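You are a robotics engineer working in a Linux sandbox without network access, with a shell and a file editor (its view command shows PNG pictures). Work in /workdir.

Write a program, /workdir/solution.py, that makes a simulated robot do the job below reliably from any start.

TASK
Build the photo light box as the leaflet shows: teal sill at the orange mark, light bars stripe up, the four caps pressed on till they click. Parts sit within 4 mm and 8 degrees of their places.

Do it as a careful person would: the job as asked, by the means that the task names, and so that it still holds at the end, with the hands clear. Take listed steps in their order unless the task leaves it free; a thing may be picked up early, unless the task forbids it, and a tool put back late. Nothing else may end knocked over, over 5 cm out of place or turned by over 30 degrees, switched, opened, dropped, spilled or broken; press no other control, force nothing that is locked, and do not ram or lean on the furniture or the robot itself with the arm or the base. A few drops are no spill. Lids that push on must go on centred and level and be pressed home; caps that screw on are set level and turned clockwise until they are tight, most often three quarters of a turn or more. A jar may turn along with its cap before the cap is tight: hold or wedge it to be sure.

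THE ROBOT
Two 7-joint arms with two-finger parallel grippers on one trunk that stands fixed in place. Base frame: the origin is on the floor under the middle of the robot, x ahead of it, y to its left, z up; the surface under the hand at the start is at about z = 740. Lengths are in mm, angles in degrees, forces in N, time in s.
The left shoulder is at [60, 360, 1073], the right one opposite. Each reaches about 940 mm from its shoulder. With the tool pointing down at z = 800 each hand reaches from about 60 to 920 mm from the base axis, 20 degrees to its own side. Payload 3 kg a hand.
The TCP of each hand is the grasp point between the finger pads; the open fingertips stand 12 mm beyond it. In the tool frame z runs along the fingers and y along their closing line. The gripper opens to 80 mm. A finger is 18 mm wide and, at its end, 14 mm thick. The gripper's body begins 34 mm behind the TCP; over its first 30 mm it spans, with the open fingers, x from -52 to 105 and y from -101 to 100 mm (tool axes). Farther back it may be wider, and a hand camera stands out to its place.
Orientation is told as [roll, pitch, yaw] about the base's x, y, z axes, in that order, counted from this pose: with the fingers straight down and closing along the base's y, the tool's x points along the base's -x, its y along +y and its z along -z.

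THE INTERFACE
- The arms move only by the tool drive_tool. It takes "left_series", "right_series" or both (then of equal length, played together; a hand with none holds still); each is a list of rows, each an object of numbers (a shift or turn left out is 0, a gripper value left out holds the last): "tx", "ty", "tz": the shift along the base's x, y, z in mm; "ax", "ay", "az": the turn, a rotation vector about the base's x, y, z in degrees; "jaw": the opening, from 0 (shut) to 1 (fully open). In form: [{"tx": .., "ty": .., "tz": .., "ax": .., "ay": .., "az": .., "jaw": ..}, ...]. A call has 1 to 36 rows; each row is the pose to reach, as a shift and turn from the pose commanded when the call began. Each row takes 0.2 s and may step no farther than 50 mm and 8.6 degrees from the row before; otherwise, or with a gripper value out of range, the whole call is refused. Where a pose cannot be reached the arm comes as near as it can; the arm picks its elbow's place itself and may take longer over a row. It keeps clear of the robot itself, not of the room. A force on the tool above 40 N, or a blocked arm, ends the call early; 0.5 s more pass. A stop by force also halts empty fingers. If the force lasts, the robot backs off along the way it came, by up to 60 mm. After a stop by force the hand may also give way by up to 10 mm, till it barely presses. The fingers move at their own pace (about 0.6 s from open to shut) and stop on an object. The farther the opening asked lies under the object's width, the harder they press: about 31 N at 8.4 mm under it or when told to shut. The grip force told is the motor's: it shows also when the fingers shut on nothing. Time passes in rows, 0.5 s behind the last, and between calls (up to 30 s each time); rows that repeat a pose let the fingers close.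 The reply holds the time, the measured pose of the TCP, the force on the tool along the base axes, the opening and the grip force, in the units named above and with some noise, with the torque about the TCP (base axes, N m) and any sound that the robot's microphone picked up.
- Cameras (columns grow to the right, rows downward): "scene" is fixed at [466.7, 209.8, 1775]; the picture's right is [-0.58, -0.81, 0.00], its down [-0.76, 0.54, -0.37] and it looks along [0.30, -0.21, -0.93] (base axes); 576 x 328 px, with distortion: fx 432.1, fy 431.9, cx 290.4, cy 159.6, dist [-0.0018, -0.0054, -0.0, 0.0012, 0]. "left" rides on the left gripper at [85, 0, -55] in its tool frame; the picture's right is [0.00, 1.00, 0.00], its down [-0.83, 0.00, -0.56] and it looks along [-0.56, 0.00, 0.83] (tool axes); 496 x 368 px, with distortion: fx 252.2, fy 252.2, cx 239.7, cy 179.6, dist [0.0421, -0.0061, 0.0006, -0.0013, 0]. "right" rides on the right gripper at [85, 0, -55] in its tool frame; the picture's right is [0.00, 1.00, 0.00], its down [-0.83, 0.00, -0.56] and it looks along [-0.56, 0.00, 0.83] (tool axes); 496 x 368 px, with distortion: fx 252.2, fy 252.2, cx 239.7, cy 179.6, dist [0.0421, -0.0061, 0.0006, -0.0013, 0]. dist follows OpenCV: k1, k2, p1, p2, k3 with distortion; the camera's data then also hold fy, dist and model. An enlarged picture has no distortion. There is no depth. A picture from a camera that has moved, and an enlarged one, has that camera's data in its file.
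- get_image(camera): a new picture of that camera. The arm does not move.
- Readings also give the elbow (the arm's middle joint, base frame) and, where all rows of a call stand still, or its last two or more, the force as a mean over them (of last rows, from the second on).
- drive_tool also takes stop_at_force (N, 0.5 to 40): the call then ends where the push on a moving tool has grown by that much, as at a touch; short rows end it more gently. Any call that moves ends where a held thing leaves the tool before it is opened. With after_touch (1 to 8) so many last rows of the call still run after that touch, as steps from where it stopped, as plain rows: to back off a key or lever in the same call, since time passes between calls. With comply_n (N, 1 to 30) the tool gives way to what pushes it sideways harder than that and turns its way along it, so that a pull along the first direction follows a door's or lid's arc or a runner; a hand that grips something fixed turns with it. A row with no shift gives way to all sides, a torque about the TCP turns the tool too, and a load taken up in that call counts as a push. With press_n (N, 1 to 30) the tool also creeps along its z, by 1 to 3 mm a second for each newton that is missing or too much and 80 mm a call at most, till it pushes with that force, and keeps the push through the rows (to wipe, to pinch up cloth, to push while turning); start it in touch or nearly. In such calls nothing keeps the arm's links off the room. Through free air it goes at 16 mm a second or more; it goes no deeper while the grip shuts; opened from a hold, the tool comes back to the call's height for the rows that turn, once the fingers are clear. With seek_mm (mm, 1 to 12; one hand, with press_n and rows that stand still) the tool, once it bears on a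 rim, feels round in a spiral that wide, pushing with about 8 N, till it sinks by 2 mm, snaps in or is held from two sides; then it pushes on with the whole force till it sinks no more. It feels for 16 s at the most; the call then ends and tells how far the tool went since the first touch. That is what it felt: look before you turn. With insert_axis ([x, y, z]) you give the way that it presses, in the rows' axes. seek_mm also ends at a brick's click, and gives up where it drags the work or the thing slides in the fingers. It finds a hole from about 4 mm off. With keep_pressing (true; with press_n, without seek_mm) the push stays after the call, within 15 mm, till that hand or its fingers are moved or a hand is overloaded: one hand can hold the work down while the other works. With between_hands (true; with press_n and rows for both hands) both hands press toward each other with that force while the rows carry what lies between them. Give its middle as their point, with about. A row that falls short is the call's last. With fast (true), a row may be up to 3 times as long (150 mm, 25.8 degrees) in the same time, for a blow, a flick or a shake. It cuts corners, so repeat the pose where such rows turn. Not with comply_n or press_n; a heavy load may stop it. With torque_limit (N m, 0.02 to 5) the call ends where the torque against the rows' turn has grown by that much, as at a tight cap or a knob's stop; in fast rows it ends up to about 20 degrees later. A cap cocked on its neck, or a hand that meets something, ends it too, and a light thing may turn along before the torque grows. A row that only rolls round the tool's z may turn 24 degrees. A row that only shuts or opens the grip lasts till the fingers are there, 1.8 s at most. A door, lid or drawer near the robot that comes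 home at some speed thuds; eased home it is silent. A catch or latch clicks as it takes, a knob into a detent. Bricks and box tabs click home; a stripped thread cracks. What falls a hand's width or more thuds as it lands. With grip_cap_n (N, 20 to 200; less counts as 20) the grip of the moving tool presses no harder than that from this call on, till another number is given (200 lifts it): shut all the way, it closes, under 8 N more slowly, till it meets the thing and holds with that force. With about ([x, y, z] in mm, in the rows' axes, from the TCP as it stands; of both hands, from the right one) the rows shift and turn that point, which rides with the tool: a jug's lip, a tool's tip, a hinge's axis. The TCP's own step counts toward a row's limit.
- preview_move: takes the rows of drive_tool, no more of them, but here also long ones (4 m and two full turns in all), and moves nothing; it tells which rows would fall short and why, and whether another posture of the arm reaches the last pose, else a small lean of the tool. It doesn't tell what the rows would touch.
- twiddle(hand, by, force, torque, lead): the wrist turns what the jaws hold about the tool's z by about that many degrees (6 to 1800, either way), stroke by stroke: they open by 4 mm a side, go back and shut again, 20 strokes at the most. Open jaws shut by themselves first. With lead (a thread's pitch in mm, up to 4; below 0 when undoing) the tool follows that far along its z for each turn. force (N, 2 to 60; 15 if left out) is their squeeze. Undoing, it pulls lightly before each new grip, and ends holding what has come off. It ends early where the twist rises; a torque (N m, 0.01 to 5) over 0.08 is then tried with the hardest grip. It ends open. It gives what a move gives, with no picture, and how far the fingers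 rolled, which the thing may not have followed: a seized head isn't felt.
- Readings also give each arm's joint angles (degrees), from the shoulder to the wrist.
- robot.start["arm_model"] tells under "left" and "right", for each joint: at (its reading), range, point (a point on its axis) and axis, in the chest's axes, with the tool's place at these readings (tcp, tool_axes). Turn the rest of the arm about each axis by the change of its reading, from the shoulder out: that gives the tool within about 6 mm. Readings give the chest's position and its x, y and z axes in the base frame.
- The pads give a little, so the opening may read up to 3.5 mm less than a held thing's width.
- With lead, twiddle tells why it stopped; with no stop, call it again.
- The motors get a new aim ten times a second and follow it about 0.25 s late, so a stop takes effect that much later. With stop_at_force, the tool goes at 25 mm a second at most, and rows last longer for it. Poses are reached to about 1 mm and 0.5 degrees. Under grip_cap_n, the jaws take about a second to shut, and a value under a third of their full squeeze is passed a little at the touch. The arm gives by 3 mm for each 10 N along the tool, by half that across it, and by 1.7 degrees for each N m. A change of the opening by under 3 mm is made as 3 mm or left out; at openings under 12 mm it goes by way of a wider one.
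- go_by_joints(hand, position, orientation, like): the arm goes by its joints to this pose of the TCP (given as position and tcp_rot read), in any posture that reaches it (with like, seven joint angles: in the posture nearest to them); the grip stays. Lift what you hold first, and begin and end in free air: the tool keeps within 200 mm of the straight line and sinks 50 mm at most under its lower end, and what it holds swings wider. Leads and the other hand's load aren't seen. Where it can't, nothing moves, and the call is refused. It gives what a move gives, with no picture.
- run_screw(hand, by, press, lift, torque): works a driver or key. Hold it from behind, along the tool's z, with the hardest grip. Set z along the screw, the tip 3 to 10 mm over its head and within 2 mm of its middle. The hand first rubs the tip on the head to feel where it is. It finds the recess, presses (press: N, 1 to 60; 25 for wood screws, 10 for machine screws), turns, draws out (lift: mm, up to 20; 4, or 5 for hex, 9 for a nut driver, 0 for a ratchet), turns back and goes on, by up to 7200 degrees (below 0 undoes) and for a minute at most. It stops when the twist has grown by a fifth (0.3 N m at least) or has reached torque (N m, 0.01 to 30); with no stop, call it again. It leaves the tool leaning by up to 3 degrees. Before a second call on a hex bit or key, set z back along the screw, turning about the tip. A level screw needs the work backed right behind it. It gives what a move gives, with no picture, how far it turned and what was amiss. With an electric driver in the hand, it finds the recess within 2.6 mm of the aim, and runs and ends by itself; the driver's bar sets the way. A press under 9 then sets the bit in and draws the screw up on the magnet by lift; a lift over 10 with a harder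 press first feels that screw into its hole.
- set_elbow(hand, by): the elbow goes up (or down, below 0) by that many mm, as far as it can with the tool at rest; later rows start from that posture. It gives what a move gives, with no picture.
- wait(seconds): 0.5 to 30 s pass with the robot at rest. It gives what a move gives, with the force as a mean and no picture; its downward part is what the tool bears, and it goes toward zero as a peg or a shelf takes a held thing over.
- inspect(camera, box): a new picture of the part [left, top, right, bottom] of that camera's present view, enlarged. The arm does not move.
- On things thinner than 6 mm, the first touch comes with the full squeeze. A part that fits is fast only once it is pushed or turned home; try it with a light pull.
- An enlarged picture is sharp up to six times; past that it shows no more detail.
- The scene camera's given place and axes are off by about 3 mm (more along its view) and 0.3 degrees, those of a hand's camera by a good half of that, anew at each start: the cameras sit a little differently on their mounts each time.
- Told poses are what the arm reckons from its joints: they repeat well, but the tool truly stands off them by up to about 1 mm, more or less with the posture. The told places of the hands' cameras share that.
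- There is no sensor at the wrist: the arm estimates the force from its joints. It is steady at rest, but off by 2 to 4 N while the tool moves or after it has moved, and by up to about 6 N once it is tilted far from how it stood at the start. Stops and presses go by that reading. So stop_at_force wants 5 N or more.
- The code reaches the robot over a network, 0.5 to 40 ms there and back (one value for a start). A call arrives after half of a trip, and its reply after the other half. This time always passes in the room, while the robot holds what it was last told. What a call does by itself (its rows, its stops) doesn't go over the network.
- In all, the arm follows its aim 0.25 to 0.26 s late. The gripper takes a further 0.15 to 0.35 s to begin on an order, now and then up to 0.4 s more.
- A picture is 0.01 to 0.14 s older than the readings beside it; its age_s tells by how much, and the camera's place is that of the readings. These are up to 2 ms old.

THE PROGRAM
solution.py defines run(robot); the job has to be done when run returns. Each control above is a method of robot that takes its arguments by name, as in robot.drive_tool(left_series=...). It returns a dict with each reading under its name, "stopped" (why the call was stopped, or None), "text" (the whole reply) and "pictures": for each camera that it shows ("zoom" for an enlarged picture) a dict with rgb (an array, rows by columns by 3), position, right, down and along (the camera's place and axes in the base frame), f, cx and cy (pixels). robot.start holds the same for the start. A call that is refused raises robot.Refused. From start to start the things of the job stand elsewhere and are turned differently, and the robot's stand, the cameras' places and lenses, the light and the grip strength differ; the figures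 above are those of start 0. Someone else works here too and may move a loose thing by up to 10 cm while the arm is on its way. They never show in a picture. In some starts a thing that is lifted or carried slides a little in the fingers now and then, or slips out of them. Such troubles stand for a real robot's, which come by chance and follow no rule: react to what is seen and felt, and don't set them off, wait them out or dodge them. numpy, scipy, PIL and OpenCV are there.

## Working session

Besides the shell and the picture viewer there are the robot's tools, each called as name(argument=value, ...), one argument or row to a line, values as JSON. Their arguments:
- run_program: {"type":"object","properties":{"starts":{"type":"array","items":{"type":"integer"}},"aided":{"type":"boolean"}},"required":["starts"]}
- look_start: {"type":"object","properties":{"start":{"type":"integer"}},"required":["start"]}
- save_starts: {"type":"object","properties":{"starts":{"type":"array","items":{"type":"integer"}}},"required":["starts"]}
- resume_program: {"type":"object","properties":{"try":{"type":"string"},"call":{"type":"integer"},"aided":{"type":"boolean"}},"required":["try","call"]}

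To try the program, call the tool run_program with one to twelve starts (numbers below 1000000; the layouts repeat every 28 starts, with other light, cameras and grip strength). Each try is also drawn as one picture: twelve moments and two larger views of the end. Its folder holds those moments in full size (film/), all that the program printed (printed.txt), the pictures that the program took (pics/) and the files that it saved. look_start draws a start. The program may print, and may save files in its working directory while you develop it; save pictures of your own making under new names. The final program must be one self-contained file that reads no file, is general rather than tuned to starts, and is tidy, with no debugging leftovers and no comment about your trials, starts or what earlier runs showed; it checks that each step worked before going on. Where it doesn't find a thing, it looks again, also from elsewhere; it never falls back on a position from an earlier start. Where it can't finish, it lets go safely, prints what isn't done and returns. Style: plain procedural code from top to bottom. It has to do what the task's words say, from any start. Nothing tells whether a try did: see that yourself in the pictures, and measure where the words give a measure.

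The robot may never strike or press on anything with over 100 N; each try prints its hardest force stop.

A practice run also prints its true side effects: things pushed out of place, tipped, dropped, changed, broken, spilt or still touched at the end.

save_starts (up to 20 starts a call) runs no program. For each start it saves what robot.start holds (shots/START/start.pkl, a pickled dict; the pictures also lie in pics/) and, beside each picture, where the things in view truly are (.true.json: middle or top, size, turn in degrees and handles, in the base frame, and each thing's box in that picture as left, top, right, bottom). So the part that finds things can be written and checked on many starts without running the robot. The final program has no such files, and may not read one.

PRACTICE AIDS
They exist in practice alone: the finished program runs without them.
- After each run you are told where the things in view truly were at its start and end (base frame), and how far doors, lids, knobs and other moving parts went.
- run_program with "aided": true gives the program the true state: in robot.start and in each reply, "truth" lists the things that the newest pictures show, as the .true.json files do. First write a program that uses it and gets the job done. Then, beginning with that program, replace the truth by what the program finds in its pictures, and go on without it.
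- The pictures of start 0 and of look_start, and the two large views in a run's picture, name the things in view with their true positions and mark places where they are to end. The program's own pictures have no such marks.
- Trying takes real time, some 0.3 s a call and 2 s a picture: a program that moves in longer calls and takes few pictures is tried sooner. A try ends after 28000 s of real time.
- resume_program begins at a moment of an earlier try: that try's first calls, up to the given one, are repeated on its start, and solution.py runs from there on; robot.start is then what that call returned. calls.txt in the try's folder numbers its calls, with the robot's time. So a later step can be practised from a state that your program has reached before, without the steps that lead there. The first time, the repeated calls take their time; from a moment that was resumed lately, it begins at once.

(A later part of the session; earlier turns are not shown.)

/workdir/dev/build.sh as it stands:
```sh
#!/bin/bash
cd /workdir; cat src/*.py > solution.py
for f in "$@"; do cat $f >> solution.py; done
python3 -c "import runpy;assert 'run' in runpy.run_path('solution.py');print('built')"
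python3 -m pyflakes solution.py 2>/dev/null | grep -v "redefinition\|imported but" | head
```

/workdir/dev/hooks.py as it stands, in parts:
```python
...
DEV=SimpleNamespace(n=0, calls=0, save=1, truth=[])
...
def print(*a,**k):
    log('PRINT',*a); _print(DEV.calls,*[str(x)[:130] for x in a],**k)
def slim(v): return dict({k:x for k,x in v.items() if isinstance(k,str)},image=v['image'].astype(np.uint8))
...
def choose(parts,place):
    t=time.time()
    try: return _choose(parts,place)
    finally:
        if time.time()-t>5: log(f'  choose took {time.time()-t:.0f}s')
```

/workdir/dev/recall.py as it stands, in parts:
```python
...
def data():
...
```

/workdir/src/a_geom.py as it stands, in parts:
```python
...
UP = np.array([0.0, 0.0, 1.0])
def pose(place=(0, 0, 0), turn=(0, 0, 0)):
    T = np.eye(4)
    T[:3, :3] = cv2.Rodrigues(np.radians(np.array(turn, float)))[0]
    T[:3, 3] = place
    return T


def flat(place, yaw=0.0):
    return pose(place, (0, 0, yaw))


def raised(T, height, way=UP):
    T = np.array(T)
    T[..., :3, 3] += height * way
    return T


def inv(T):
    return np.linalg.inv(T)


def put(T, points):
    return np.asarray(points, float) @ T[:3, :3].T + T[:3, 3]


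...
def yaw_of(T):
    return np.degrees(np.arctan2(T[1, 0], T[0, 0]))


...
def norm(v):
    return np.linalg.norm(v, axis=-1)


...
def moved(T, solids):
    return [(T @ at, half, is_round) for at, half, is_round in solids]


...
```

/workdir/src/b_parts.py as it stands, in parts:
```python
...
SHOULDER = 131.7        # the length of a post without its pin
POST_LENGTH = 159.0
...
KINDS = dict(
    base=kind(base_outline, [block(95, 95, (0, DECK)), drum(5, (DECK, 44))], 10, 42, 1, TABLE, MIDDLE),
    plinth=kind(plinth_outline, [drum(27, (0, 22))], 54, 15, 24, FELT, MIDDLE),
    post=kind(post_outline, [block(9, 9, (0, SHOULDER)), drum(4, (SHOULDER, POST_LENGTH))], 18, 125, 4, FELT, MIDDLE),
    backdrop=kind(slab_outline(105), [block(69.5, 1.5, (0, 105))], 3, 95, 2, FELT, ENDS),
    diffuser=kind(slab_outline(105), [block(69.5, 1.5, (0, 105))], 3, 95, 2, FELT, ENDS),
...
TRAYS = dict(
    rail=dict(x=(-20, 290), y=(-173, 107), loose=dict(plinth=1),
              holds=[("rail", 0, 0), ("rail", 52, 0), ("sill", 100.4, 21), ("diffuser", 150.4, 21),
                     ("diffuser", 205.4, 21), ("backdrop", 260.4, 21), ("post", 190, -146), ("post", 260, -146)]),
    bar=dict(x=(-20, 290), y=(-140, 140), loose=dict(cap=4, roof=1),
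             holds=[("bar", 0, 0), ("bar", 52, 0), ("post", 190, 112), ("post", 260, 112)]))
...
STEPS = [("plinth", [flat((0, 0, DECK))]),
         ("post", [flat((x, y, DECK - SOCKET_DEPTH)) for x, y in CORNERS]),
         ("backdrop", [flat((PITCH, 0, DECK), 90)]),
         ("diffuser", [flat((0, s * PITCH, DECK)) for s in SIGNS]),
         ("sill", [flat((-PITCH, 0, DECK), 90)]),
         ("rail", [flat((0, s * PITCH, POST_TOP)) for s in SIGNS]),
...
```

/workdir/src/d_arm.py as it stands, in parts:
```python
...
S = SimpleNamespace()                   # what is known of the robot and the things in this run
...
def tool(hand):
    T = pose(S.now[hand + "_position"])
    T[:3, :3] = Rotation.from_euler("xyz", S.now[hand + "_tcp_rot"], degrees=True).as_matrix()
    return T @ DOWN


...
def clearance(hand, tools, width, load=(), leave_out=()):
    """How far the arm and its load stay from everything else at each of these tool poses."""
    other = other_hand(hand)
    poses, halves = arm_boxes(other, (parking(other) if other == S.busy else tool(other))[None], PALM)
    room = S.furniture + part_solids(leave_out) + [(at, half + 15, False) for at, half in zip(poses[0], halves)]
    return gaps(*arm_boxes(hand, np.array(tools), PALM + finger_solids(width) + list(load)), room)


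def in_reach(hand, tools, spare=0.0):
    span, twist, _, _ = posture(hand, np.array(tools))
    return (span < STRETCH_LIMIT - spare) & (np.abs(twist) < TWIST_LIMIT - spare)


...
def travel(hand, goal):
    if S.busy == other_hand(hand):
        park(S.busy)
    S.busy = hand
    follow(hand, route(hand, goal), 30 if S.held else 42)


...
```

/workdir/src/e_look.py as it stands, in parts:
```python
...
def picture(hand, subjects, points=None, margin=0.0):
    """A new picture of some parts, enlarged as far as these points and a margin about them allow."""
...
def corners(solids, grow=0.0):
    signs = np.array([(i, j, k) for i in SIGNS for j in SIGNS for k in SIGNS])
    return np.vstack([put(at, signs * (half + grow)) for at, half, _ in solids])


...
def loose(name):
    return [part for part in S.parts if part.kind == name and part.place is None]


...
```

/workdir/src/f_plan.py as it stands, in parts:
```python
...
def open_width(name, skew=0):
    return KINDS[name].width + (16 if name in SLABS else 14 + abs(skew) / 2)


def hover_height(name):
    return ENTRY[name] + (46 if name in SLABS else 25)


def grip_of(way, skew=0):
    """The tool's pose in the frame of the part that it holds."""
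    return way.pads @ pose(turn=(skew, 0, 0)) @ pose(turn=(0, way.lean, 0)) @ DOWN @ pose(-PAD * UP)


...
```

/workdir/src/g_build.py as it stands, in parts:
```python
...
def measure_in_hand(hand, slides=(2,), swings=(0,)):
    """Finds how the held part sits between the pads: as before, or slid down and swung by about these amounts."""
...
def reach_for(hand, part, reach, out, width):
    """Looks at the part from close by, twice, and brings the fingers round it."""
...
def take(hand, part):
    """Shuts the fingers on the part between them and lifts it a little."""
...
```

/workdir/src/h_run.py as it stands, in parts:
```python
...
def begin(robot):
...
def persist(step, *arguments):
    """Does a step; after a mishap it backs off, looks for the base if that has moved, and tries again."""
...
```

```bash
cd /workdir; sed -n '/MISS 187/,/MISS 218/p' runs/029_start63/log.txt | cut -c1-140;  grep -B10 "MISS 187" runs/029_start63/log.txt | cut -c1-140; cat dev/fm.py; grep -B12 "MISS 308" runs/029_start63/log.txt | cut -c1-140
```

```text
   MISS 187
PRINT again the post did not go in
  fit92 measure sup 0.93 at [ 699.38 -110.82  740.07] d [-0.01 -0.39 -0.2 ] [-0.02 -0.13 -0.03]
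  fit93 find_place sup 0.83 at [ 539.5  -250.12  739.78] d [-0.03  0.14 -0.  ] [-0.  0. -0.]
  fit94 measure_in_hand sup 0.70 at [ 644.32 -159.11  796.84] d [-0.08  0.02 -0.04] [ 0.01 -0.06 -0.06]
  fit95 measure_in_hand sup 0.77 at [ 645.63 -159.21  794.42] d [0.67 0.02 2.5 ] [-0.01  1.34 -0.05]
  fit96 measure_in_hand sup 0.78 at [ 645.61 -159.2   794.48] d [0.45 0.03 2.64] [-0.02 -6.61 -0.05]
  fit97 measure_in_hand sup 0.72 at [ 644.56 -159.19  796.31] d [-0.63 -0.03  4.58] [ 0.03  8.02 -0.02]
  fit98 measure_in_hand sup 0.68 at [ 647.2  -159.34  791.35] d [-0.31  0.07  8.41] [-0.02  1.61 -0.01]
  fit99 measure_in_hand sup 0.65 at [ 648.56 -159.41  788.89] d [-0.03  0.08  5.89] [-0.03 -5.32 -0.02]
  fit100 measure_in_hand sup 0.58 at [ 646.5  -159.3   788.91] d [-0.48  0.02  6.14] [ 0.01  8.85 -0.01]
  STOP 200 stopped in row 9 (left hand): the force on the tool changed by as much as was asked
   lowered [-0.08 -0.1  28.19] [-1.1, -2.5, -0.1]
   MISS 201
PRINT again the post did not go in
  fit101 measure sup 0.93 at [ 699.24 -110.78  740.09] d [-0.23 -0.03  0.02] [ 0.08 -0.1   0.02]
  fit102 find_place sup 0.67 at [ 539.47 -250.06  739.61] d [ 0.05  0.21 -0.  ] [-0.  0. -0.]
  fit103 measure_in_hand sup 0.64 at [ 644.71 -159.28  796.47] d [-0.1   0.02  0.03] [ 0.04  0.07 -0.04]
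  fit104 measure_in_hand sup 0.75 at [ 645.48 -159.34  791.76] d [0.47 0.02 0.3 ] [-0.    1.18 -0.04]
  fit105 measure_in_hand sup 0.75 at [ 645.49 -159.33  791.78] d [0.47 0.02 0.38] [-0.01 -6.8  -0.04]
  fit106 measure_in_hand sup 0.75 at [ 645.47 -159.34  791.75] d [0.47 0.02 0.23] [-0.    9.16 -0.04]
  fit107 measure_in_hand sup 0.73 at [ 645.68 -159.39  791.35] d [-0.14  0.03  8.9 ] [ 0.01  0.99 -0.02]
  fit108 measure_in_hand sup 0.64 at [ 646.86 -159.47  789.  ] d [-0.17  0.06  6.52] [-0.   -6.09 -0.04]
  fit109 measure_in_hand sup 0.70 at [ 646.27 -159.46  790.03] d [-0.13  0.04  7.69] [ 0.02  8.79 -0.02]
  STOP 217 stopped in row 10 (left hand): the force on the tool changed by as much as was asked
   lowered [ 0.31  0.17 25.88] [-0.5, -1.3, -1.1]
   MISS 218
  fit84 measure sup 0.75 at [759.48  78.83 748.54] d [-0.6  -0.11  0.58] [-0.01 -0.    0.05]
  fit85 measure_in_hand sup 0.65 at [760.21  79.51 778.42] d [ 0.25  0.05 -0.32] [-0.19 -0.32 -0.04]
  fit86 measure_in_hand sup 0.77 at [758.42  79.71 772.95] d [-0.91 -0.   -3.82] [-0.21 -1.16 -0.02]
  fit87 measure sup 0.94 at [ 699.32 -110.41  740.27] d [1.08 1.07 0.87] [ 0.02 -0.11  0.22]
  fit88 find_place sup 0.84 at [ 539.52 -249.84  739.94] d [-0.01  0.09 -0.  ] [-0.  0.  0.]
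  fit89 measure_in_hand sup 0.68 at [ 645.07 -159.16  796.58] d [-0.1  -0.01  0.01] [ 0.05 -0.   -0.06]
  fit90 measure_in_hand sup 0.74 at [ 646.37 -159.23  794.18] d [ 0.71 -0.01  2.57] [ 0.01  1.41 -0.09]
  fit91 measure_in_hand sup 0.66 at [ 648.08 -159.39  790.79] d [-0.13  0.    8.14] [ 0.03  1.8  -0.06]
  STOP 186 stopped in row 9 (left hand): the force on the tool changed by as much as was asked
   lowered [ 0.23 -0.35 28.05] [-1.0, -1.1, 0.6]
   MISS 187
import sys,cv2,numpy as np
# fm.py COLS run n n n ...  -> /tmp/m.png
cols=int(sys.argv[1]); ims=[]; run=None
for a in sys.argv[2:]:
    if not a.isdigit(): run=a; continue
    im=cv2.imread(f'/workdir/runs/{run}/fit{int(a):03d}.jpg'); k=max(1,round(im.shape[1]/496))
    for j in range(k):
        p=cv2.resize(im[:,j*im.shape[1]//k:(j+1)*im.shape[1]//k],(496,368)); cv2.putText(p,f'{run} fit{a}',(4,14),0,0.5,(255,0,255),1); ims.append(p)
ims+=[ims[0]*0]*(-len(ims)%cols)
cv2.imwrite('/tmp/m.png',np.vstack([np.hstack(ims[i:i+cols]) for i in range(0,len(ims),cols)]))
  fit229 measure sup 0.85 at [828.91  72.63 748.39] d [-0.84 -0.31 -0.12] [ 0.09 -0.15  0.31]
  fit230 measure sup 0.78 at [829.41  72.27 747.87] d [ 0.54 -0.13 -0.53] [-0.09  0.01  0.06]
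  fit231 measure sup 0.81 at [829.59  72.4  747.88] d [ 0.65 -0.07 -0.52] [-0.04 -0.02  0.06]
  fit232 measure_in_hand sup 0.80 at [829.28  71.66 777.33] d [ 0.07  0.06 -0.25] [ 0.03 -0.46 -0.04]
  fit233 measure_in_hand sup 0.85 at [828.96  71.69 777.81] d [-0.36  0.05  2.24] [-0.02 -0.36 -0.04]
  fit234 measure sup 0.91 at [ 699.26 -110.61  740.25] d [0.06 0.09 0.08] [ 0.03 -0.06  0.07]
  fit235 find_place sup 0.72 at [ 549.72 -100.31  740.09] d [ 0.11  0.22 -0.  ] [-0.  0. -0.]
  fit236 measure_in_hand sup 0.79 at [650.89 -54.71 797.84] d [-0.11 -0.09  0.49] [ 0.06 -0.18 -0.07]
  fit237 measure_in_hand sup 0.80 at [650.86 -54.72 797.83] d [-0.69 -0.06  5.5 ] [ 0.03  0.   -0.06]
  fit238 measure_in_hand sup 0.60 at [654.88 -54.97 791.54] d [-0.23 -0.01  8.1 ] [-0.    2.04 -0.04]
  STOP 307 stopped in row 10 (left hand): the force on the tool changed by as much as was asked
   lowered [ 0.11 -0.04 25.11] [-1.7, -1.4, -0.9]
   MISS 308
```

```bash
cd /workdir; python3 dev/fm.py 4 029_start63 85 86 89 90; grep -E "^(17[0-9]|18[0-9]|30[0-9]) " runs/029_start63/truth.txt | grep held\ post | sed 's/; /\n   /g' | grep -E "held|post|base" | cut -c1-100 | head -30;  grep -E "^(17[0-9]|18[0-9]|30[3-8]) " runs/029_start63/joints.txt | cut -c1-150
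```

```text
175 fit85 tNone held post: light box base [698.0, -112.0, 762.0] -94.0 0
   grooved post [829.0, 71.0, 827.0] -96.0 0
   grooved post [778.0, -42.0, 825.0] -94.0 0
   grooved post [759.0, 78.0, 850.0] -96.0 0
   grooved post [768.0, -192.0, 825.0] -94.0 0
176 fit85 tNone held post: light box base [698.0, -112.0, 762.0] -94.0 0
   grooved post [829.0, 71.0, 827.0] -96.0 0
   grooved post [778.0, -42.0, 825.0] -94.0 0
   grooved post [759.0, 78.0, 850.0] -96.0 0
   grooved post [768.0, -192.0, 825.0] -94.0 0
179 fit87 tNone held post: light box base [698.0, -112.0, 762.0] -94.0 0
   grooved post [829.0, 71.0, 827.0] -96.0 0
   grooved post [778.0, -42.0, 825.0] -94.0 0
   grooved post [617.0, -181.0, 899.0] -94.0 2
   grooved post [768.0, -192.0, 825.0] -94.0 0
180 fit88 tNone held post: light box base [698.0, -112.0, 762.0] -94.0 0
   grooved post [829.0, 71.0, 827.0] -96.0 0
   grooved post [778.0, -42.0, 825.0] -94.0 0
   grooved post [617.0, -181.0, 899.0] -94.0 2
   grooved post [768.0, -192.0, 825.0] -94.0 0
182 fit89 tNone held post: light box base [698.0, -112.0, 762.0] -94.0 0
   grooved post [829.0, 71.0, 827.0] -96.0 0
   grooved post [778.0, -42.0, 825.0] -94.0 0
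   grooved post [642.0, -160.0, 874.0] -94.0 2
   grooved post [768.0, -192.0, 825.0] -94.0 0
183 fit89 tNone held post: light box base [698.0, -112.0, 762.0] -94.0 0
   grooved post [829.0, 71.0, 827.0] -96.0 0
   grooved post [778.0, -42.0, 825.0] -94.0 0
   grooved post [642.0, -160.0, 874.0] -94.0 2
   grooved post [768.0, -192.0, 825.0] -94.0 0
170 drive_tool [759.2, 78.4, 896.3] [0.0, -9.9, -5.6] [23.2, 42.8, -1.0, 83.8, -3.1, 43.9, 19.0] [-1.1, -1.3, -0.6] 31.8
171 drive_tool [759.3, 78.8, 875.8] [0.0, -9.9, -5.6] [23.1, 44.7, -1.0, 83.8, -3.2, 42.1, 19.0] [-0.3, -1.9, 0.3] 31.8
173 drive_tool [759.3, 78.8, 876.2] [0.0, -9.9, -5.6] [23.2, 44.7, -1.1, 83.8, -3.2, 42.1, 19.1] [-0.5, -1.7, 0.3] 17.8
174 drive_tool [759.8, 79.1, 906.4] [0.0, -9.9, -5.6] [23.1, 42.1, -1.0, 83.6, -3.1, 44.9, 18.8] [-2.0, -1.3, -1.5] 17.8
177 drive_tool [616.4, -180.4, 955.1] [-0.2, -11.8, -4.2] [45.7, 43.4, -0.1, 73.6, -9.4, 54.3, 46.3] [-0.6, -1.8, -1.3] 17.8
178 wait [616.5, -180.4, 955.1] [-0.2, -11.8, -4.2] [45.7, 43.4, -0.1, 73.6, -9.4, 54.3, 46.3] [-0.9, -1.4, -1.3] 17.8
181 drive_tool [642.3, -159.1, 930.0] [-0.1, -11.7, -3.7] [43.3, 46.0, -0.4, 72.9, -8.9, 52.3, 44.2] [-1.6, -2.0, -1.6] 17.8
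184 drive_tool [617.6, -180.5, 909.7] [-0.1, -11.7, -3.7] [45.7, 46.9, -0.4, 74.3, -9.6, 50.3, 47.3] [-1.7, -1.8, -0.3] 17.8
185 drive_tool [617.7, -180.4, 909.7] [-0.1, -11.7, -3.7] [45.7, 46.9, -0.4, 74.3, -9.6, 50.3, 47.3] [-1.6, -1.7, -0.6] 17.8
186 drive_tool [617.9, -180.4, 907.6] [-0.1, -11.7, -3.8] [45.7, 47.1, -0.4, 74.3, -9.6, 50.2, 47.3] [-1.0, -1.1, 0.6] 17.8
188 drive_tool [617.2, -180.1, 929.8] [-0.1, -11.7, -3.8] [45.7, 45.3, -0.3, 74.1, -9.4, 52.2, 47.0] [-1.2, -0.2, -1.5] 17.8
189 wait [617.3, -179.9, 930.6] [-0.1, -11.7, -3.7] [45.7, 45.2, -0.3, 74.1, -9.4, 52.2, 47.0] [-1.5, -0.1, -1.4] 17.8
303 drive_tool [628.4, -29.7, 905.3] [-0.1, -20.5, -4.0] [41.9, 29.6, -7.3, 108.7, -16.7, 25.3, 46.1] [-1.7, -0.9, -0.6] 17.8
304 drive_tool [628.0, -30.9, 905.0] [-0.1, -20.5, -4.0] [42.0, 29.7, -7.4, 108.5, -16.7, 25.4, 46.2] [-1.8, -1.0, -0.5] 17.8
305 drive_tool [627.5, -29.6, 904.7] [-0.1, -20.5, -4.0] [42.0, 29.5, -7.4, 108.9, -16.7, 25.2, 46.2] [-1.5, -1.1, -1.0] 17.8
306 drive_tool [628.3, -29.8, 905.6] [-0.1, -20.5, -4.0] [41.9, 29.6, -7.3, 108.6, -16.7, 25.4, 46.1] [-1.6, -1.0, -0.8] 17.8
307 drive_tool [628.1, -30.1, 900.1] [-0.1, -20.5, -4.0] [42.0, 30.1, -7.4, 108.6, -16.7, 24.9, 46.3] [-1.7, -1.4, -0.9] 17.8
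```

View /tmp/m.png

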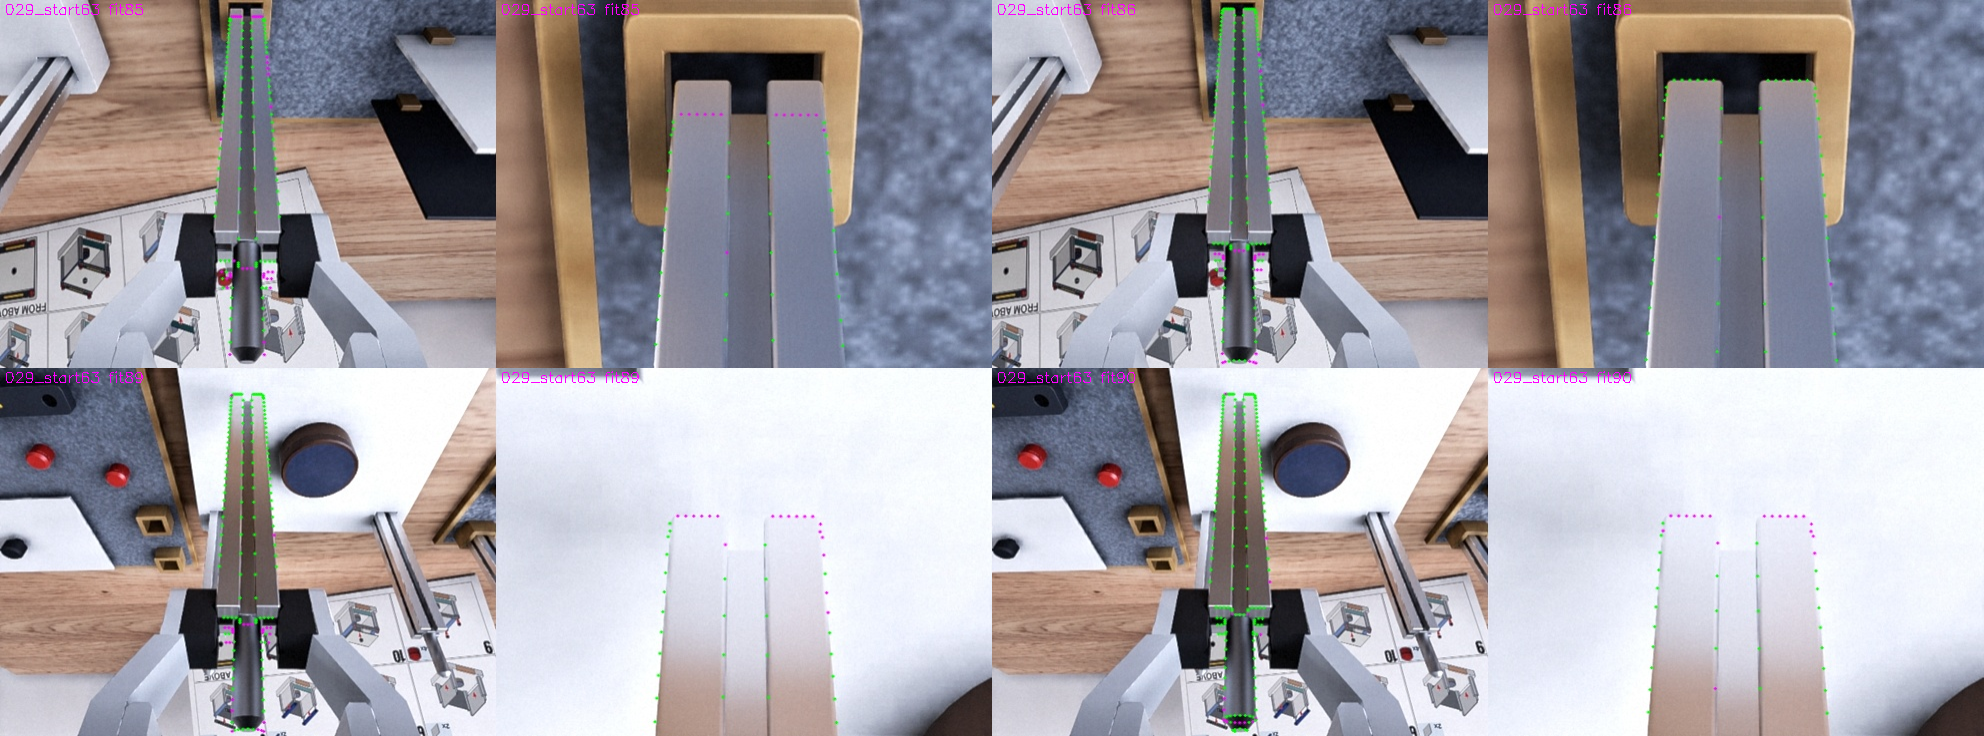

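```bash
cd /workdir; sed -n '/FORCED DROP/,/MISS 188/p' runs/029_start67/log.txt | grep -v "measure sup\|find_place\|STOP" | cut -c1-140 | sed 's/measure_in_hand//'; grep -E "^(12[0-9]|1[3-9][0-9]) " runs/029_start67/truth.txt | grep held\ post | sed 's/light box base[^;]*;//' | awk -F'; ' '{for(i=1;i<=NF;i++) if($i~/post \[[67][0-9][0-9].0, -[0-9]*.0, 8[4-9]/ || $i~/post \[[67][0-9][0-9].0, -[0-9]*.0, 9/) print substr($1,1,10), $i}' | cut -c1-120; ls runs/022_start29/fit*.pkl | wc -l
```

```text
FORCED DROP post 4 128
   lowered [ 0.93  0.07 29.96] [-0.3, -0.4, 0.0]
   MISS 132
PRINT again the post did not go in
  fit74  sup 0.21 at [ 702.4  -149.88  797.21] d [-0.01 -0.25  0.13] [ 0.41 -0.22 -0.02]
  fit75  sup 0.52 at [ 689.27 -147.22  791.84] d [ 2.48 -0.56 -0.69] [-0.3  -4.86 -0.07]
  fit76  sup 0.27 at [ 696.16 -148.91  793.98] d [1.7  0.1  2.09] [ 0.04 -9.87  0.01]
  fit77  sup 0.54 at [ 688.39 -147.29  794.1 ] d [ 2.31 -0.56  1.14] [-0.26  2.56 -0.08]
  fit78  sup 0.54 at [ 689.33 -147.25  791.67] d [3.59 0.02 8.23] [-0.57 -4.31 -0.03]
  fit79  sup 0.32 at [ 703.95 -150.16  785.99] d [1.04 0.75 3.06] [ 0.16 -6.48  0.02]
  fit80  sup 0.44 at [ 689.96 -147.34  789.49] d [1.75 0.16 5.68] [-0.6   2.75 -0.08]
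   lowered [ 0.29  0.15 17.05] [3.0, 1.2, -3.7]
   lowered [ 1.79  0.34 15.84] [3.2, 0.1, -3.1]
   MISS 154
PRINT again the post did not go in
  fit83  sup 0.55 at [ 699.24 -151.61  796.37] d [ 0.49 -0.04 -0.22] [ 0.45 -0.97  0.01]
  fit84  sup 0.61 at [ 698.55 -151.57  797.92] d [2.2  0.17 6.34] [ 0.46 -0.15  0.  ]
  fit85  sup 0.62 at [ 698.54 -151.58  798.07] d [2.3  0.18 6.9 ] [ 0.46 -7.69  0.02]
  fit86  sup 0.59 at [ 698.68 -151.59  797.32] d [2.07 0.06 5.49] [ 0.52  7.5  -0.  ]
  fit87  sup 0.57 at [ 701.54 -151.47  791.25] d [3.14 0.19 8.71] [0.36 1.61 0.03]
  fit88  sup 0.58 at [ 701.42 -151.47  791.55] d [2.31 0.22 9.42] [ 0.34 -6.24  0.04]
  fit89  sup 0.49 at [ 696.14 -151.73  789.35] d [2.14 0.11 6.42] [0.61 6.33 0.03]
   lowered [ 1.23 -0.18 26.14] [0.5, 0.1, -1.5]
   MISS 173
PRINT again the post did not go in
  fit92  sup 0.53 at [ 700.05 -151.43  797.3 ] d [0.17 0.01 0.06] [ 0.14 -0.34 -0.  ]
  fit93  sup 0.60 at [ 699.39 -151.41  798.87] d [1.84 0.17 6.64] [0.14 0.44 0.  ]
  fit94  sup 0.62 at [ 700.21 -151.4   797.22] d [3.17 0.32 5.5 ] [ 0.07 -6.27 -0.  ]
  fit95  sup 0.52 at [ 696.37 -151.49  797.52] d [ 0.64 -0.    5.08] [ 0.31  6.23 -0.02]
  fit96  sup 0.54 at [ 702.35 -151.53  792.44] d [3.01 0.13 9.22] [0.15 2.29 0.  ]
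  fit97  sup 0.49 at [ 703.38 -151.33  790.35] d [2.72 0.23 7.54] [ 0.01 -4.92  0.03]
  fit98  sup 0.48 at [ 696.03 -151.53  789.73] d [ 0.97 -0.03  6.24] [ 0.35  6.15 -0.  ]
   lowered [ 1.41  0.98 17.46] [1.8, 0.4, -3.7]
   lowered [ 1.03  0.46 16.26] [4.2, 1.5, -3.6]
   MISS 188
120 fit65  grooved post [791.0, -306.0, 858.0] -90.0 0
123 fit67  grooved post [724.0, -203.0, 876.0] -92.0 0
124 fit68  grooved post [724.0, -203.0, 876.0] -92.0 0
126 fit69  grooved post [703.0, -149.0, 875.0] -92.0 0
127 fit69  grooved post [703.0, -149.0, 875.0] -92.0 0
132 fit72  grooved post [712.0, -170.0, 852.0] -92.0 1
138 fit72  grooved post [703.0, -133.0, 885.0] -92.0 1
139 fit73  grooved post [703.0, -133.0, 885.0] -92.0 1
141 fit74  grooved post [689.0, -147.0, 873.0] -92.0 1
142 fit74  grooved post [689.0, -147.0, 873.0] -92.0 1
154 fit81  grooved post [718.0, -172.0, 840.0] -92.0 4
160 fit81  grooved post [700.0, -126.0, 899.0] -92.0 4
161 fit82  grooved post [700.0, -126.0, 899.0] -92.0 4
163 fit83  grooved post [694.0, -150.0, 875.0] -92.0 4
164 fit83  grooved post [694.0, -150.0, 875.0] -92.0 4
173 fit90  grooved post [718.0, -173.0, 851.0] -93.0 4
179 fit90  grooved post [715.0, -174.0, 900.0] -93.0 5
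180 fit91  grooved post [715.0, -174.0, 900.0] -93.0 5
182 fit92  grooved post [694.0, -151.0, 876.0] -92.0 4
183 fit92  grooved post [694.0, -151.0, 876.0] -92.0 4
188 fit99  grooved post [716.0, -173.0, 840.0] -93.0 5
194 fit99  grooved post [708.0, -136.0, 888.0] -93.0 4
195 fit100 grooved post [708.0, -136.0, 888.0] -93.0 4
197 fit101 grooved post [694.0, -151.0, 876.0] -93.0 4
198 fit101 grooved post [693.0, -151.0, 876.0] -93.0 4
245
```

```bash
cd /workdir; cat > dev/x10.py <<'EOF'
DEV.save=0
def job(robot):
    begin(robot); persist(park_both); persist(survey)
    for hand in S.hands: persist(calibrate,hand)
    for name in TRAYS: persist(take_stock,name)
    persist(install,'plinth',STEPS[0][1][0])
    rng=np.random.default_rng(int(abs(S.base.at[0,3]*1000))%100000); data=[]
    places=sorted(STEPS[1][1],key=lambda place:-norm((S.base.at@place)[:2,3]))
    for k,place in enumerate(places):
        plan=S.plan=choose(loose('post'),place); part,hand=plan.part,plan.hand
        slide=rng.choice([0,3,5,7,9,11,13]); dx=rng.choice([0,0,0,1])*rng.uniform(-5,5); swing=rng.choice([0,1,3])*rng.uniform(-1.5,1.5)
        nominal=inv(grip_of(plan.way))
        way=SimpleNamespace(pads=pose((dx,0,slide))@plan.way.pads,lean=plan.way.lean+swing)
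        part.at=part.at@plan.pick_turn
        reach_for(hand,part,grip_of(way),UP,open_width('post')); take(hand,part); measure_in_hand(hand,(0,))
        true=part.in_hand
        def shoot(tag):
            part.in_hand=nominal
            gs=[raised(tool(hand)@nominal,-s) for s in (0,14)]
            vs=[picture(hand,[part],np.vstack([corners(moved(T,KINDS['post'].solids)) for T in gs]),9),picture(hand,[part],np.array(gs)[:,:3,3],22),
                picture(hand,[part],np.vstack([put(T,[(0,0,SHOULDER),(0,0,POST_LENGTH)]) for T in gs]),12)]
            data.append(dict(tag=tag,views=[slim(v) for v in vs],true=true,nominal=nominal,slide=slide,dx=dx,swing=swing,hand=hand)); part.in_hand=true
        shoot('tray')
        for j,pl in enumerate(places[k:k+2][::-1]):
            aim=S.base.at@flat(pl[:3,3],yaw_of(plan.place)); goal=pose(0.3*(S.base.at-aim)[:3,3]*(1,1,0))@raised(aim,hover_height('post'))@inv(true)
            if in_reach(hand,[goal])[0] and clearance(hand,[goal],18)[0]>5: travel(hand,goal); shoot('deck')
        persist(install,'post',place)
        pickle.dump(data,open('inhand.pkl','wb'))
    print('END')
EOF
dev/build.sh dev/hooks.py dev/x10.py
```

```text
built
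```

run_program(
  starts=[63,62,69,70,71,72,73,74],
)

```text
start 63: the program ran to its end; ended at 309 s after 260 calls; force stops 0; side effects: none; picture: runs/030_start63/film.png
truly, at the start (base frame, mm): light box base middle [764.0, -91.0, 762.0], turned -92.0 degrees; show plinth middle [578.0, 97.0, 759.0], turned 112.0 degrees; grooved post middle [829.0, 71.0, 827.0], turned -96.0 degrees; grooved post middle [856.0, -262.0, 827.0], turned -91.0 degrees; grooved post middle [759.0, 78.0, 827.0], turned -96.0 degrees; grooved post middle [786.0, -261.0, 827.0], turned -91.0 degrees; backdrop panel middle [848.0, 237.0, 800.0], turned -96.0 degrees; diffuser panel middle [793.0, 242.0, 800.0], turned -96.0 degrees; diffuser panel middle [739.0, 248.0, 800.0], turned -96.0 degrees; front sill middle [687.0, 253.0, 762.0], turned -96.0 degrees; side rail middle [637.0, 237.0, 760.0], turned -96.0 degrees; light bar middle [646.0, -370.0, 761.0], turned -91.0 degrees; side rail middle [585.0, 242.0, 760.0], turned -96.0 degrees; light bar middle [594.0, -369.0, 761.0], turned -91.0 degrees; diffuser roof middle [810.0, -418.0, 761.0], turned -91.0 degrees; corner cap middle [725.0, -279.0, 755.0], turned 95.0 degrees
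truly, at the end (base frame, mm): light box base middle [622.0, -52.0, 762.0], turned -92.0 degrees; show plinth middle [621.0, -52.0, 783.0], turned 85.0 degrees; grooved post middle [550.0, 25.0, 825.0], turned -92.0 degrees; grooved post middle [544.0, -124.0, 825.0], turned -92.0 degrees; grooved post middle [699.0, 20.0, 825.0], turned -92.0 degrees; grooved post middle [694.0, -130.0, 825.0], turned -92.0 degrees; backdrop panel middle [848.0, 237.0, 800.0], turned -96.0 degrees; diffuser panel middle [793.0, 242.0, 800.0], turned -96.0 degrees; diffuser panel middle [738.0, 248.0, 800.0], turned -96.0 degrees; front sill middle [687.0, 253.0, 762.0], turned -96.0 degrees; side rail middle [637.0, 237.0, 760.0], turned -96.0 degrees; light bar middle [646.0, -370.0, 761.0], turned -91.0 degrees; side rail middle [585.0, 242.0, 760.0], turned -96.0 degrees; light bar middle [594.0, -369.0, 761.0], turned -91.0 degrees; diffuser roof middle [810.0, -418.0, 761.0], turned -91.0 degrees; corner cap middle [725.0, -279.0, 755.0], turned 95.0 degrees
260 END

start 62: the program ran to its end; ended at 305 s after 252 calls; force stops 0; side effects: none; picture: runs/030_start62/film.png
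truly, at the start (base frame, mm): light box base middle [745.0, -36.0, 762.0], turned 82.0 degrees; show plinth middle [746.0, 156.0, 759.0], turned -93.0 degrees; grooved post middle [895.0, 136.0, 827.0], turned -93.0 degrees; grooved post middle [905.0, -198.0, 827.0], turned -90.0 degrees; grooved post middle [825.0, 140.0, 827.0], turned -93.0 degrees; grooved post middle [835.0, -198.0, 827.0], turned -90.0 degrees; backdrop panel middle [906.0, 303.0, 800.0], turned -93.0 degrees; diffuser panel middle [852.0, 306.0, 800.0], turned -93.0 degrees; diffuser panel middle [797.0, 309.0, 800.0], turned -93.0 degrees; front sill middle [745.0, 312.0, 762.0], turned -93.0 degrees; side rail middle [695.0, 294.0, 760.0], turned -93.0 degrees; light bar middle [697.0, -310.0, 761.0], turned -90.0 degrees; side rail middle [643.0, 296.0, 760.0], turned -93.0 degrees; light bar middle [645.0, -310.0, 761.0], turned -90.0 degrees; diffuser roof middle [862.0, -355.0, 761.0], turned -90.0 degrees; corner cap middle [792.0, -197.0, 755.0], turned 179.0 degrees
truly, at the end (base frame, mm): light box base middle [697.0, -2.0, 762.0], turned 81.0 degrees; show plinth middle [697.0, -2.0, 783.0], turned -124.0 degrees; grooved post middle [635.0, 84.0, 825.0], turned -99.0 degrees; grooved post middle [611.0, -64.0, 825.0], turned -99.0 degrees; grooved post middle [783.0, 60.0, 825.0], turned -99.0 degrees; grooved post middle [759.0, -88.0, 825.0], turned -99.0 degrees; backdrop panel middle [906.0, 303.0, 800.0], turned -93.0 degrees; diffuser panel middle [851.0, 306.0, 800.0], turned -93.0 degrees; diffuser panel middle [796.0, 309.0, 800.0], turned -93.0 degrees; front sill middle [745.0, 312.0, 762.0], turned -93.0 degrees; side rail middle [695.0, 294.0, 760.0],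 turned -93.0 degrees; light bar middle [697.0, -310.0, 761.0], turned -90.0 degrees; side rail middle [643.0, 296.0, 760.0], turned -93.0 degrees; light bar middle [645.0, -310.0, 761.0], turned -90.0 degrees; diffuser roof middle [862.0, -355.0, 761.0], turned -90.0 degrees; corner cap middle [792.0, -197.0, 755.0], turned 179.0 degrees
252 END

start 69: the program ran to its end; ended at 282 s after 236 calls; force stops 0; side effects: none; picture: runs/030_start69/film.png
truly, at the start (base frame, mm): light box base middle [689.0, -89.0, 762.0], turned -97.0 degrees; show plinth middle [719.0, 116.0, 759.0], turned -158.0 degrees; grooved post middle [849.0, 67.0, 827.0], turned -90.0 degrees; grooved post middle [832.0, -265.0, 827.0], turned -88.0 degrees; grooved post middle [779.0, 67.0, 827.0], turned -90.0 degrees; grooved post middle [762.0, -267.0, 827.0], turned -88.0 degrees; backdrop panel middle [851.0, 234.0, 800.0], turned -90.0 degrees; diffuser panel middle [796.0, 234.0, 800.0], turned -90.0 degrees; diffuser panel middle [741.0, 234.0, 800.0], turned -90.0 degrees; front sill middle [689.0, 234.0, 762.0], turned -90.0 degrees; side rail middle [641.0, 213.0, 760.0], turned -90.0 degrees; light bar middle [628.0, -384.0, 761.0], turned -88.0 degrees; side rail middle [589.0, 213.0, 760.0], turned -90.0 degrees; light bar middle [576.0, -386.0, 761.0], turned -88.0 degrees; diffuser roof middle [795.0, -423.0, 761.0], turned -88.0 degrees; corner cap middle [714.0, -277.0, 755.0], turned -159.0 degrees
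truly, at the end (base frame, mm): light box base middle [639.0, -80.0, 762.0], turned -100.0 degrees; show plinth middle [640.0, -79.0, 783.0], turned -145.0 degrees; grooved post middle [552.0, -141.0, 825.0], turned -100.0 degrees; grooved post middle [700.0, -167.0, 825.0], turned -100.0 degrees; grooved post middle [578.0, 7.0, 825.0], turned -100.0 degrees; grooved post middle [726.0, -19.0, 825.0], turned -10.0 degrees; backdrop panel middle [851.0, 234.0, 800.0], turned -90.0 degrees; diffuser panel middle [796.0, 234.0, 800.0], turned -90.0 degrees; diffuser panel middle [741.0, 234.0, 800.0], turned -90.0 degrees; front sill middle [689.0, 234.0, 762.0], turned -90.0 degrees; side rail middle [641.0, 213.0, 760.0], turned -90.0 degrees; light bar middle [628.0, -384.0, 761.0], turned -88.0 degrees; side rail middle [589.0, 213.0, 760.0], turned -90.0 degrees; light bar middle [576.0, -386.0, 761.0], turned -88.0 degrees; diffuser roof middle [795.0, -423.0, 761.0], turned -88.0 degrees; corner cap middle [714.0, -277.0, 755.0], turned -159.0 degrees
236 END

start 70: the program ran to its end; ended at 314 s after 261 calls; force stops 0; side effects: none; picture: runs/030_start70/film.png
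truly, at the start (base frame, mm): light box base middle [717.0, -42.0, 762.0], turned -82.0 degrees; show plinth middle [678.0, 171.0, 759.0], turned 21.0 degrees; grooved post middle [842.0, 144.0, 827.0], turned -97.0 degrees; grooved post middle [834.0, -207.0, 827.0], turned -85.0 degrees; grooved post middle [773.0, 153.0, 827.0], turned -97.0 degrees; grooved post middle [764.0, -212.0, 827.0], turned -85.0 degrees; backdrop panel middle [865.0, 310.0, 800.0], turned -97.0 degrees; diffuser panel middle [810.0, 317.0, 800.0], turned -97.0 degrees; diffuser panel middle [756.0, 323.0, 800.0], turned -97.0 degrees; front sill middle [704.0, 330.0, 762.0], turned -97.0 degrees; side rail middle [654.0, 315.0, 760.0], turned -97.0 degrees; light bar middle [636.0, -336.0, 761.0], turned -85.0 degrees; side rail middle [602.0, 321.0, 760.0], turned -97.0 degrees; light bar middle [584.0, -340.0, 761.0], turned -85.0 degrees; diffuser roof middle [804.0, -367.0, 761.0], turned -85.0 degrees; corner cap middle [675.0, -222.0, 755.0], turned -91.0 degrees
truly, at the end (base frame, mm): light box base middle [649.0, 5.0, 762.0], turned -86.0 degrees; show plinth middle [649.0, 4.0, 783.0], turned 7.0 degrees; grooved post middle [569.0, 74.0, 825.0], turned -86.0 degrees; grooved post middle [579.0, -75.0, 825.0], turned -86.0 degrees; grooved post middle [718.0, 85.0, 825.0], turned -86.0 degrees; grooved post middle [729.0, -65.0, 825.0], turned -86.0 degrees; backdrop panel middle [865.0, 310.0, 800.0], turned -97.0 degrees; diffuser panel middle [810.0, 317.0, 800.0], turned -97.0 degrees; diffuser panel middle [756.0, 323.0, 800.0], turned -97.0 degrees; front sill middle [704.0, 330.0, 762.0], turned -97.0 degrees; side rail middle [654.0, 315.0, 760.0], turned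 -97.0 degrees; light bar middle [636.0, -336.0, 761.0], turned -85.0 degrees; side rail middle [602.0, 321.0, 760.0], turned -97.0 degrees; light bar middle [584.0, -340.0, 761.0], turned -85.0 degrees; diffuser roof middle [804.0, -367.0, 761.0], turned -85.0 degrees; corner cap middle [675.0, -222.0, 755.0], turned -91.0 degrees
73 Trying again: the base is not where it was.
261 END

start 71: the program ran to its end; ended at 286 s after 248 calls; force stops 0; side effects: none; picture: runs/030_start71/film.png
truly, at the start (base frame, mm): light box base middle [714.0, -84.0, 762.0], turned -83.0 degrees; show plinth middle [725.0, 87.0, 759.0], turned 84.0 degrees; grooved post middle [850.0, 76.0, 827.0], turned -95.0 degrees; grooved post middle [855.0, -248.0, 827.0], turned -90.0 degrees; grooved post middle [781.0, 83.0, 827.0], turned -95.0 degrees; grooved post middle [785.0, -248.0, 827.0], turned -90.0 degrees; backdrop panel middle [868.0, 242.0, 800.0], turned -95.0 degrees; diffuser panel middle [813.0, 247.0, 800.0], turned -95.0 degrees; diffuser panel middle [759.0, 252.0, 800.0], turned -95.0 degrees; front sill middle [707.0, 257.0, 762.0], turned -95.0 degrees; side rail middle [657.0, 241.0, 760.0], turned -95.0 degrees; light bar middle [647.0, -360.0, 761.0], turned -90.0 degrees; side rail middle [605.0, 246.0, 760.0], turned -95.0 degrees; light bar middle [595.0, -360.0, 761.0], turned -90.0 degrees; diffuser roof middle [812.0, -405.0, 761.0], turned -90.0 degrees; corner cap middle [729.0, -292.0, 755.0], turned -57.0 degrees
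truly, at the end (base frame, mm): light box base middle [655.0, -66.0, 762.0], turned -81.0 degrees; show plinth middle [655.0, -66.0, 783.0], turned 69.0 degrees; grooved post middle [569.0, -4.0, 825.0], turned -170.0 degrees; grooved post middle [593.0, -152.0, 825.0], turned -80.0 degrees; grooved post middle [717.0, 20.0, 825.0], turned -81.0 degrees; grooved post middle [741.0, -128.0, 825.0], turned -80.0 degrees; backdrop panel middle [868.0, 242.0, 800.0], turned -95.0 degrees; diffuser panel middle [813.0, 247.0, 800.0], turned -95.0 degrees; diffuser panel middle [759.0, 252.0, 800.0], turned -95.0 degrees; front sill middle [707.0, 257.0, 762.0], turned -95.0 degrees; side rail middle [657.0, 241.0, 760.0], turned -95.0 degrees; light bar middle [647.0, -360.0, 761.0], turned -90.0 degrees; side rail middle [605.0, 246.0, 760.0], turned -95.0 degrees; light bar middle [595.0, -360.0, 761.0], turned -90.0 degrees; diffuser roof middle [812.0, -405.0, 761.0], turned -90.0 degrees; corner cap middle [729.0, -292.0, 755.0], turned -57.0 degrees
248 END

start 72: the program ran to its end; ended at 296 s after 254 calls; force stops 0; side effects: none; picture: runs/030_start72/film.png
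truly, at the start (base frame, mm): light box base middle [744.0, -142.0, 762.0], turned -100.0 degrees; show plinth middle [703.0, 56.0, 759.0], turned -97.0 degrees; grooved post middle [850.0, 26.0, 827.0], turned -97.0 degrees; grooved post middle [855.0, -298.0, 827.0], turned -90.0 degrees; grooved post middle [781.0, 35.0, 827.0], turned -97.0 degrees; grooved post middle [785.0, -298.0, 827.0], turned -90.0 degrees; backdrop panel middle [872.0, 192.0, 800.0], turned -97.0 degrees; diffuser panel middle [817.0, 198.0, 800.0], turned -97.0 degrees; diffuser panel middle [763.0, 205.0, 800.0], turned -97.0 degrees; front sill middle [711.0, 211.0, 762.0], turned -97.0 degrees; side rail middle [661.0, 196.0, 760.0], turned -97.0 degrees; light bar middle [647.0, -410.0, 761.0], turned -90.0 degrees; side rail middle [609.0, 202.0, 760.0], turned -97.0 degrees; light bar middle [595.0, -410.0, 761.0], turned -90.0 degrees; diffuser roof middle [812.0, -455.0, 761.0], turned -90.0 degrees; corner cap middle [746.0, -321.0, 755.0], turned -61.0 degrees
truly, at the end (base frame, mm): light box base middle [652.0, -98.0, 762.0], turned -105.0 degrees; show plinth middle [652.0, -98.0, 783.0], turned -125.0 degrees; grooved post middle [560.0, -151.0, 825.0], turned -105.0 degrees; grooved post middle [705.0, -190.0, 825.0], turned -104.0 degrees; grooved post middle [600.0, -6.0, 825.0], turned -105.0 degrees; grooved post middle [745.0, -45.0, 825.0], turned -15.0 degrees; backdrop panel middle [872.0, 192.0, 800.0], turned -97.0 degrees; light bar middle [647.0, -410.0, 761.0], turned -90.0 degrees; light bar middle [595.0, -410.0, 761.0], turned -90.0 degrees; diffuser roof middle [812.0, -455.0, 761.0], turned -90.0 degrees; corner cap middle [746.0, -321.0,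 755.0], turned -61.0 degrees; corner cap middle [683.0, -378.0, 755.0], turned -120.0 degrees; corner cap middle [686.0, -448.0, 755.0], turned -157.0 degrees; corner cap middle [706.0, -540.0, 755.0], turned -99.0 degrees; light box parts board middle [730.0, -410.0, 752.0], turned -90.0 degrees; light box parts board middle [739.0, 152.0, 752.0], turned -97.0 degrees
254 END

start 73: the program ran to its end; ended at 299 s after 257 calls; force stops 0; side effects: none; picture: runs/030_start73/film.png
truly, at the start (base frame, mm): light box base middle [672.0, -95.0, 762.0], turned 99.0 degrees; show plinth middle [568.0, 94.0, 758.0], turned 155.0 degrees; grooved post middle [852.0, 74.0, 827.0], turned -92.0 degrees; grooved post middle [848.0, -265.0, 827.0], turned -87.0 degrees; grooved post middle [782.0, 76.0, 827.0], turned -92.0 degrees; grooved post middle [778.0, -269.0, 827.0], turned -87.0 degrees; backdrop panel middle [860.0, 241.0, 800.0], turned -92.0 degrees; diffuser panel middle [805.0, 242.0, 800.0], turned -92.0 degrees; diffuser panel middle [750.0, 244.0, 800.0], turned -92.0 degrees; front sill middle [698.0, 246.0, 762.0], turned -92.0 degrees; side rail middle [649.0, 226.0, 760.0], turned -92.0 degrees; light bar middle [647.0, -388.0, 761.0], turned -87.0 degrees; side rail middle [597.0, 228.0, 760.0], turned -92.0 degrees; light bar middle [595.0, -391.0, 761.0], turned -87.0 degrees; diffuser roof middle [804.0, -469.0, 758.0], turned -85.0 degrees; corner cap middle [696.0, -285.0, 755.0], turned -87.0 degrees
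truly, at the end (base frame, mm): light box base middle [652.0, -76.0, 762.0], turned 100.0 degrees; show plinth middle [652.0, -76.0, 783.0], turned 169.0 degrees; grooved post middle [565.0, -15.0, 825.0], turned -170.0 degrees; grooved post middle [712.0, 11.0, 825.0], turned -80.0 degrees; grooved post middle [591.0, -163.0, 825.0], turned -170.0 degrees; grooved post middle [739.0, -136.0, 825.0], turned -79.0 degrees; backdrop panel middle [860.0, 241.0, 800.0], turned -92.0 degrees; diffuser panel middle [805.0, 242.0, 800.0], turned -92.0 degrees; diffuser panel middle [750.0, 244.0, 800.0], turned -92.0 degrees; front sill middle [698.0, 246.0, 762.0], turned -92.0 degrees; side rail middle [649.0, 226.0, 760.0], turned -92.0 degrees; light bar middle [647.0, -388.0, 761.0], turned -87.0 degrees; side rail middle [597.0, 228.0, 760.0], turned -92.0 degrees; light bar middle [595.0, -391.0, 761.0], turned -87.0 degrees; diffuser roof middle [804.0, -469.0, 758.0], turned -85.0 degrees; corner cap middle [696.0, -285.0, 755.0], turned -87.0 degrees
257 END

start 74: the program ran to its end; ended at 307 s after 251 calls; force stops 0; side effects: none; picture: runs/030_start74/film.png
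truly, at the start (base frame, mm): light box base middle [740.0, 8.0, 762.0], turned -87.0 degrees; show plinth middle [748.0, 176.0, 759.0], turned -90.0 degrees; grooved post middle [898.0, 165.0, 827.0], turned -90.0 degrees; grooved post middle [886.0, -158.0, 827.0], turned -85.0 degrees; grooved post middle [828.0, 165.0, 827.0], turned -90.0 degrees; grooved post middle [816.0, -164.0, 827.0], turned -85.0 degrees; backdrop panel middle [899.0, 332.0, 800.0], turned -90.0 degrees; diffuser panel middle [844.0, 332.0, 800.0], turned -90.0 degrees; diffuser panel middle [789.0, 332.0, 800.0], turned -90.0 degrees; front sill middle [737.0, 331.0, 762.0], turned -90.0 degrees; side rail middle [689.0, 310.0, 760.0], turned -90.0 degrees; light bar middle [688.0, -287.0, 761.0], turned -85.0 degrees; side rail middle [637.0, 310.0, 760.0], turned -90.0 degrees; light bar middle [636.0, -291.0, 761.0], turned -85.0 degrees; diffuser roof middle [858.0, -384.0, 758.0], turned 102.0 degrees; corner cap middle [775.0, -177.0, 755.0], turned -101.0 degrees
truly, at the end (base frame, mm): light box base middle [675.0, 15.0, 762.0], turned -85.0 degrees; show plinth middle [675.0, 15.0, 783.0], turned -48.0 degrees; grooved post middle [594.0, 83.0, 825.0], turned -85.0 degrees; grooved post middle [607.0, -66.0, 825.0], turned -84.0 degrees; grooved post middle [743.0, 97.0, 825.0], turned -85.0 degrees; grooved post middle [757.0, -53.0, 825.0], turned -85.0 degrees; backdrop panel middle [899.0, 332.0, 800.0], turned -90.0 degrees; diffuser panel middle [844.0, 332.0, 800.0], turned -90.0 degrees; diffuser panel middle [789.0, 332.0, 800.0], turned -90.0 degrees; front sill middle [737.0, 331.0, 762.0], turned -90.0 degrees; side rail middle [689.0, 310.0, 760.0],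 turned -90.0 degrees; light bar middle [688.0, -287.0, 761.0], turned -85.0 degrees; side rail middle [637.0, 310.0, 760.0], turned -90.0 degrees; light bar middle [636.0, -291.0, 761.0], turned -85.0 degrees; diffuser roof middle [858.0, -384.0, 758.0], turned 102.0 degrees; corner cap middle [775.0, -177.0, 755.0], turned -101.0 degrees
251 END
```

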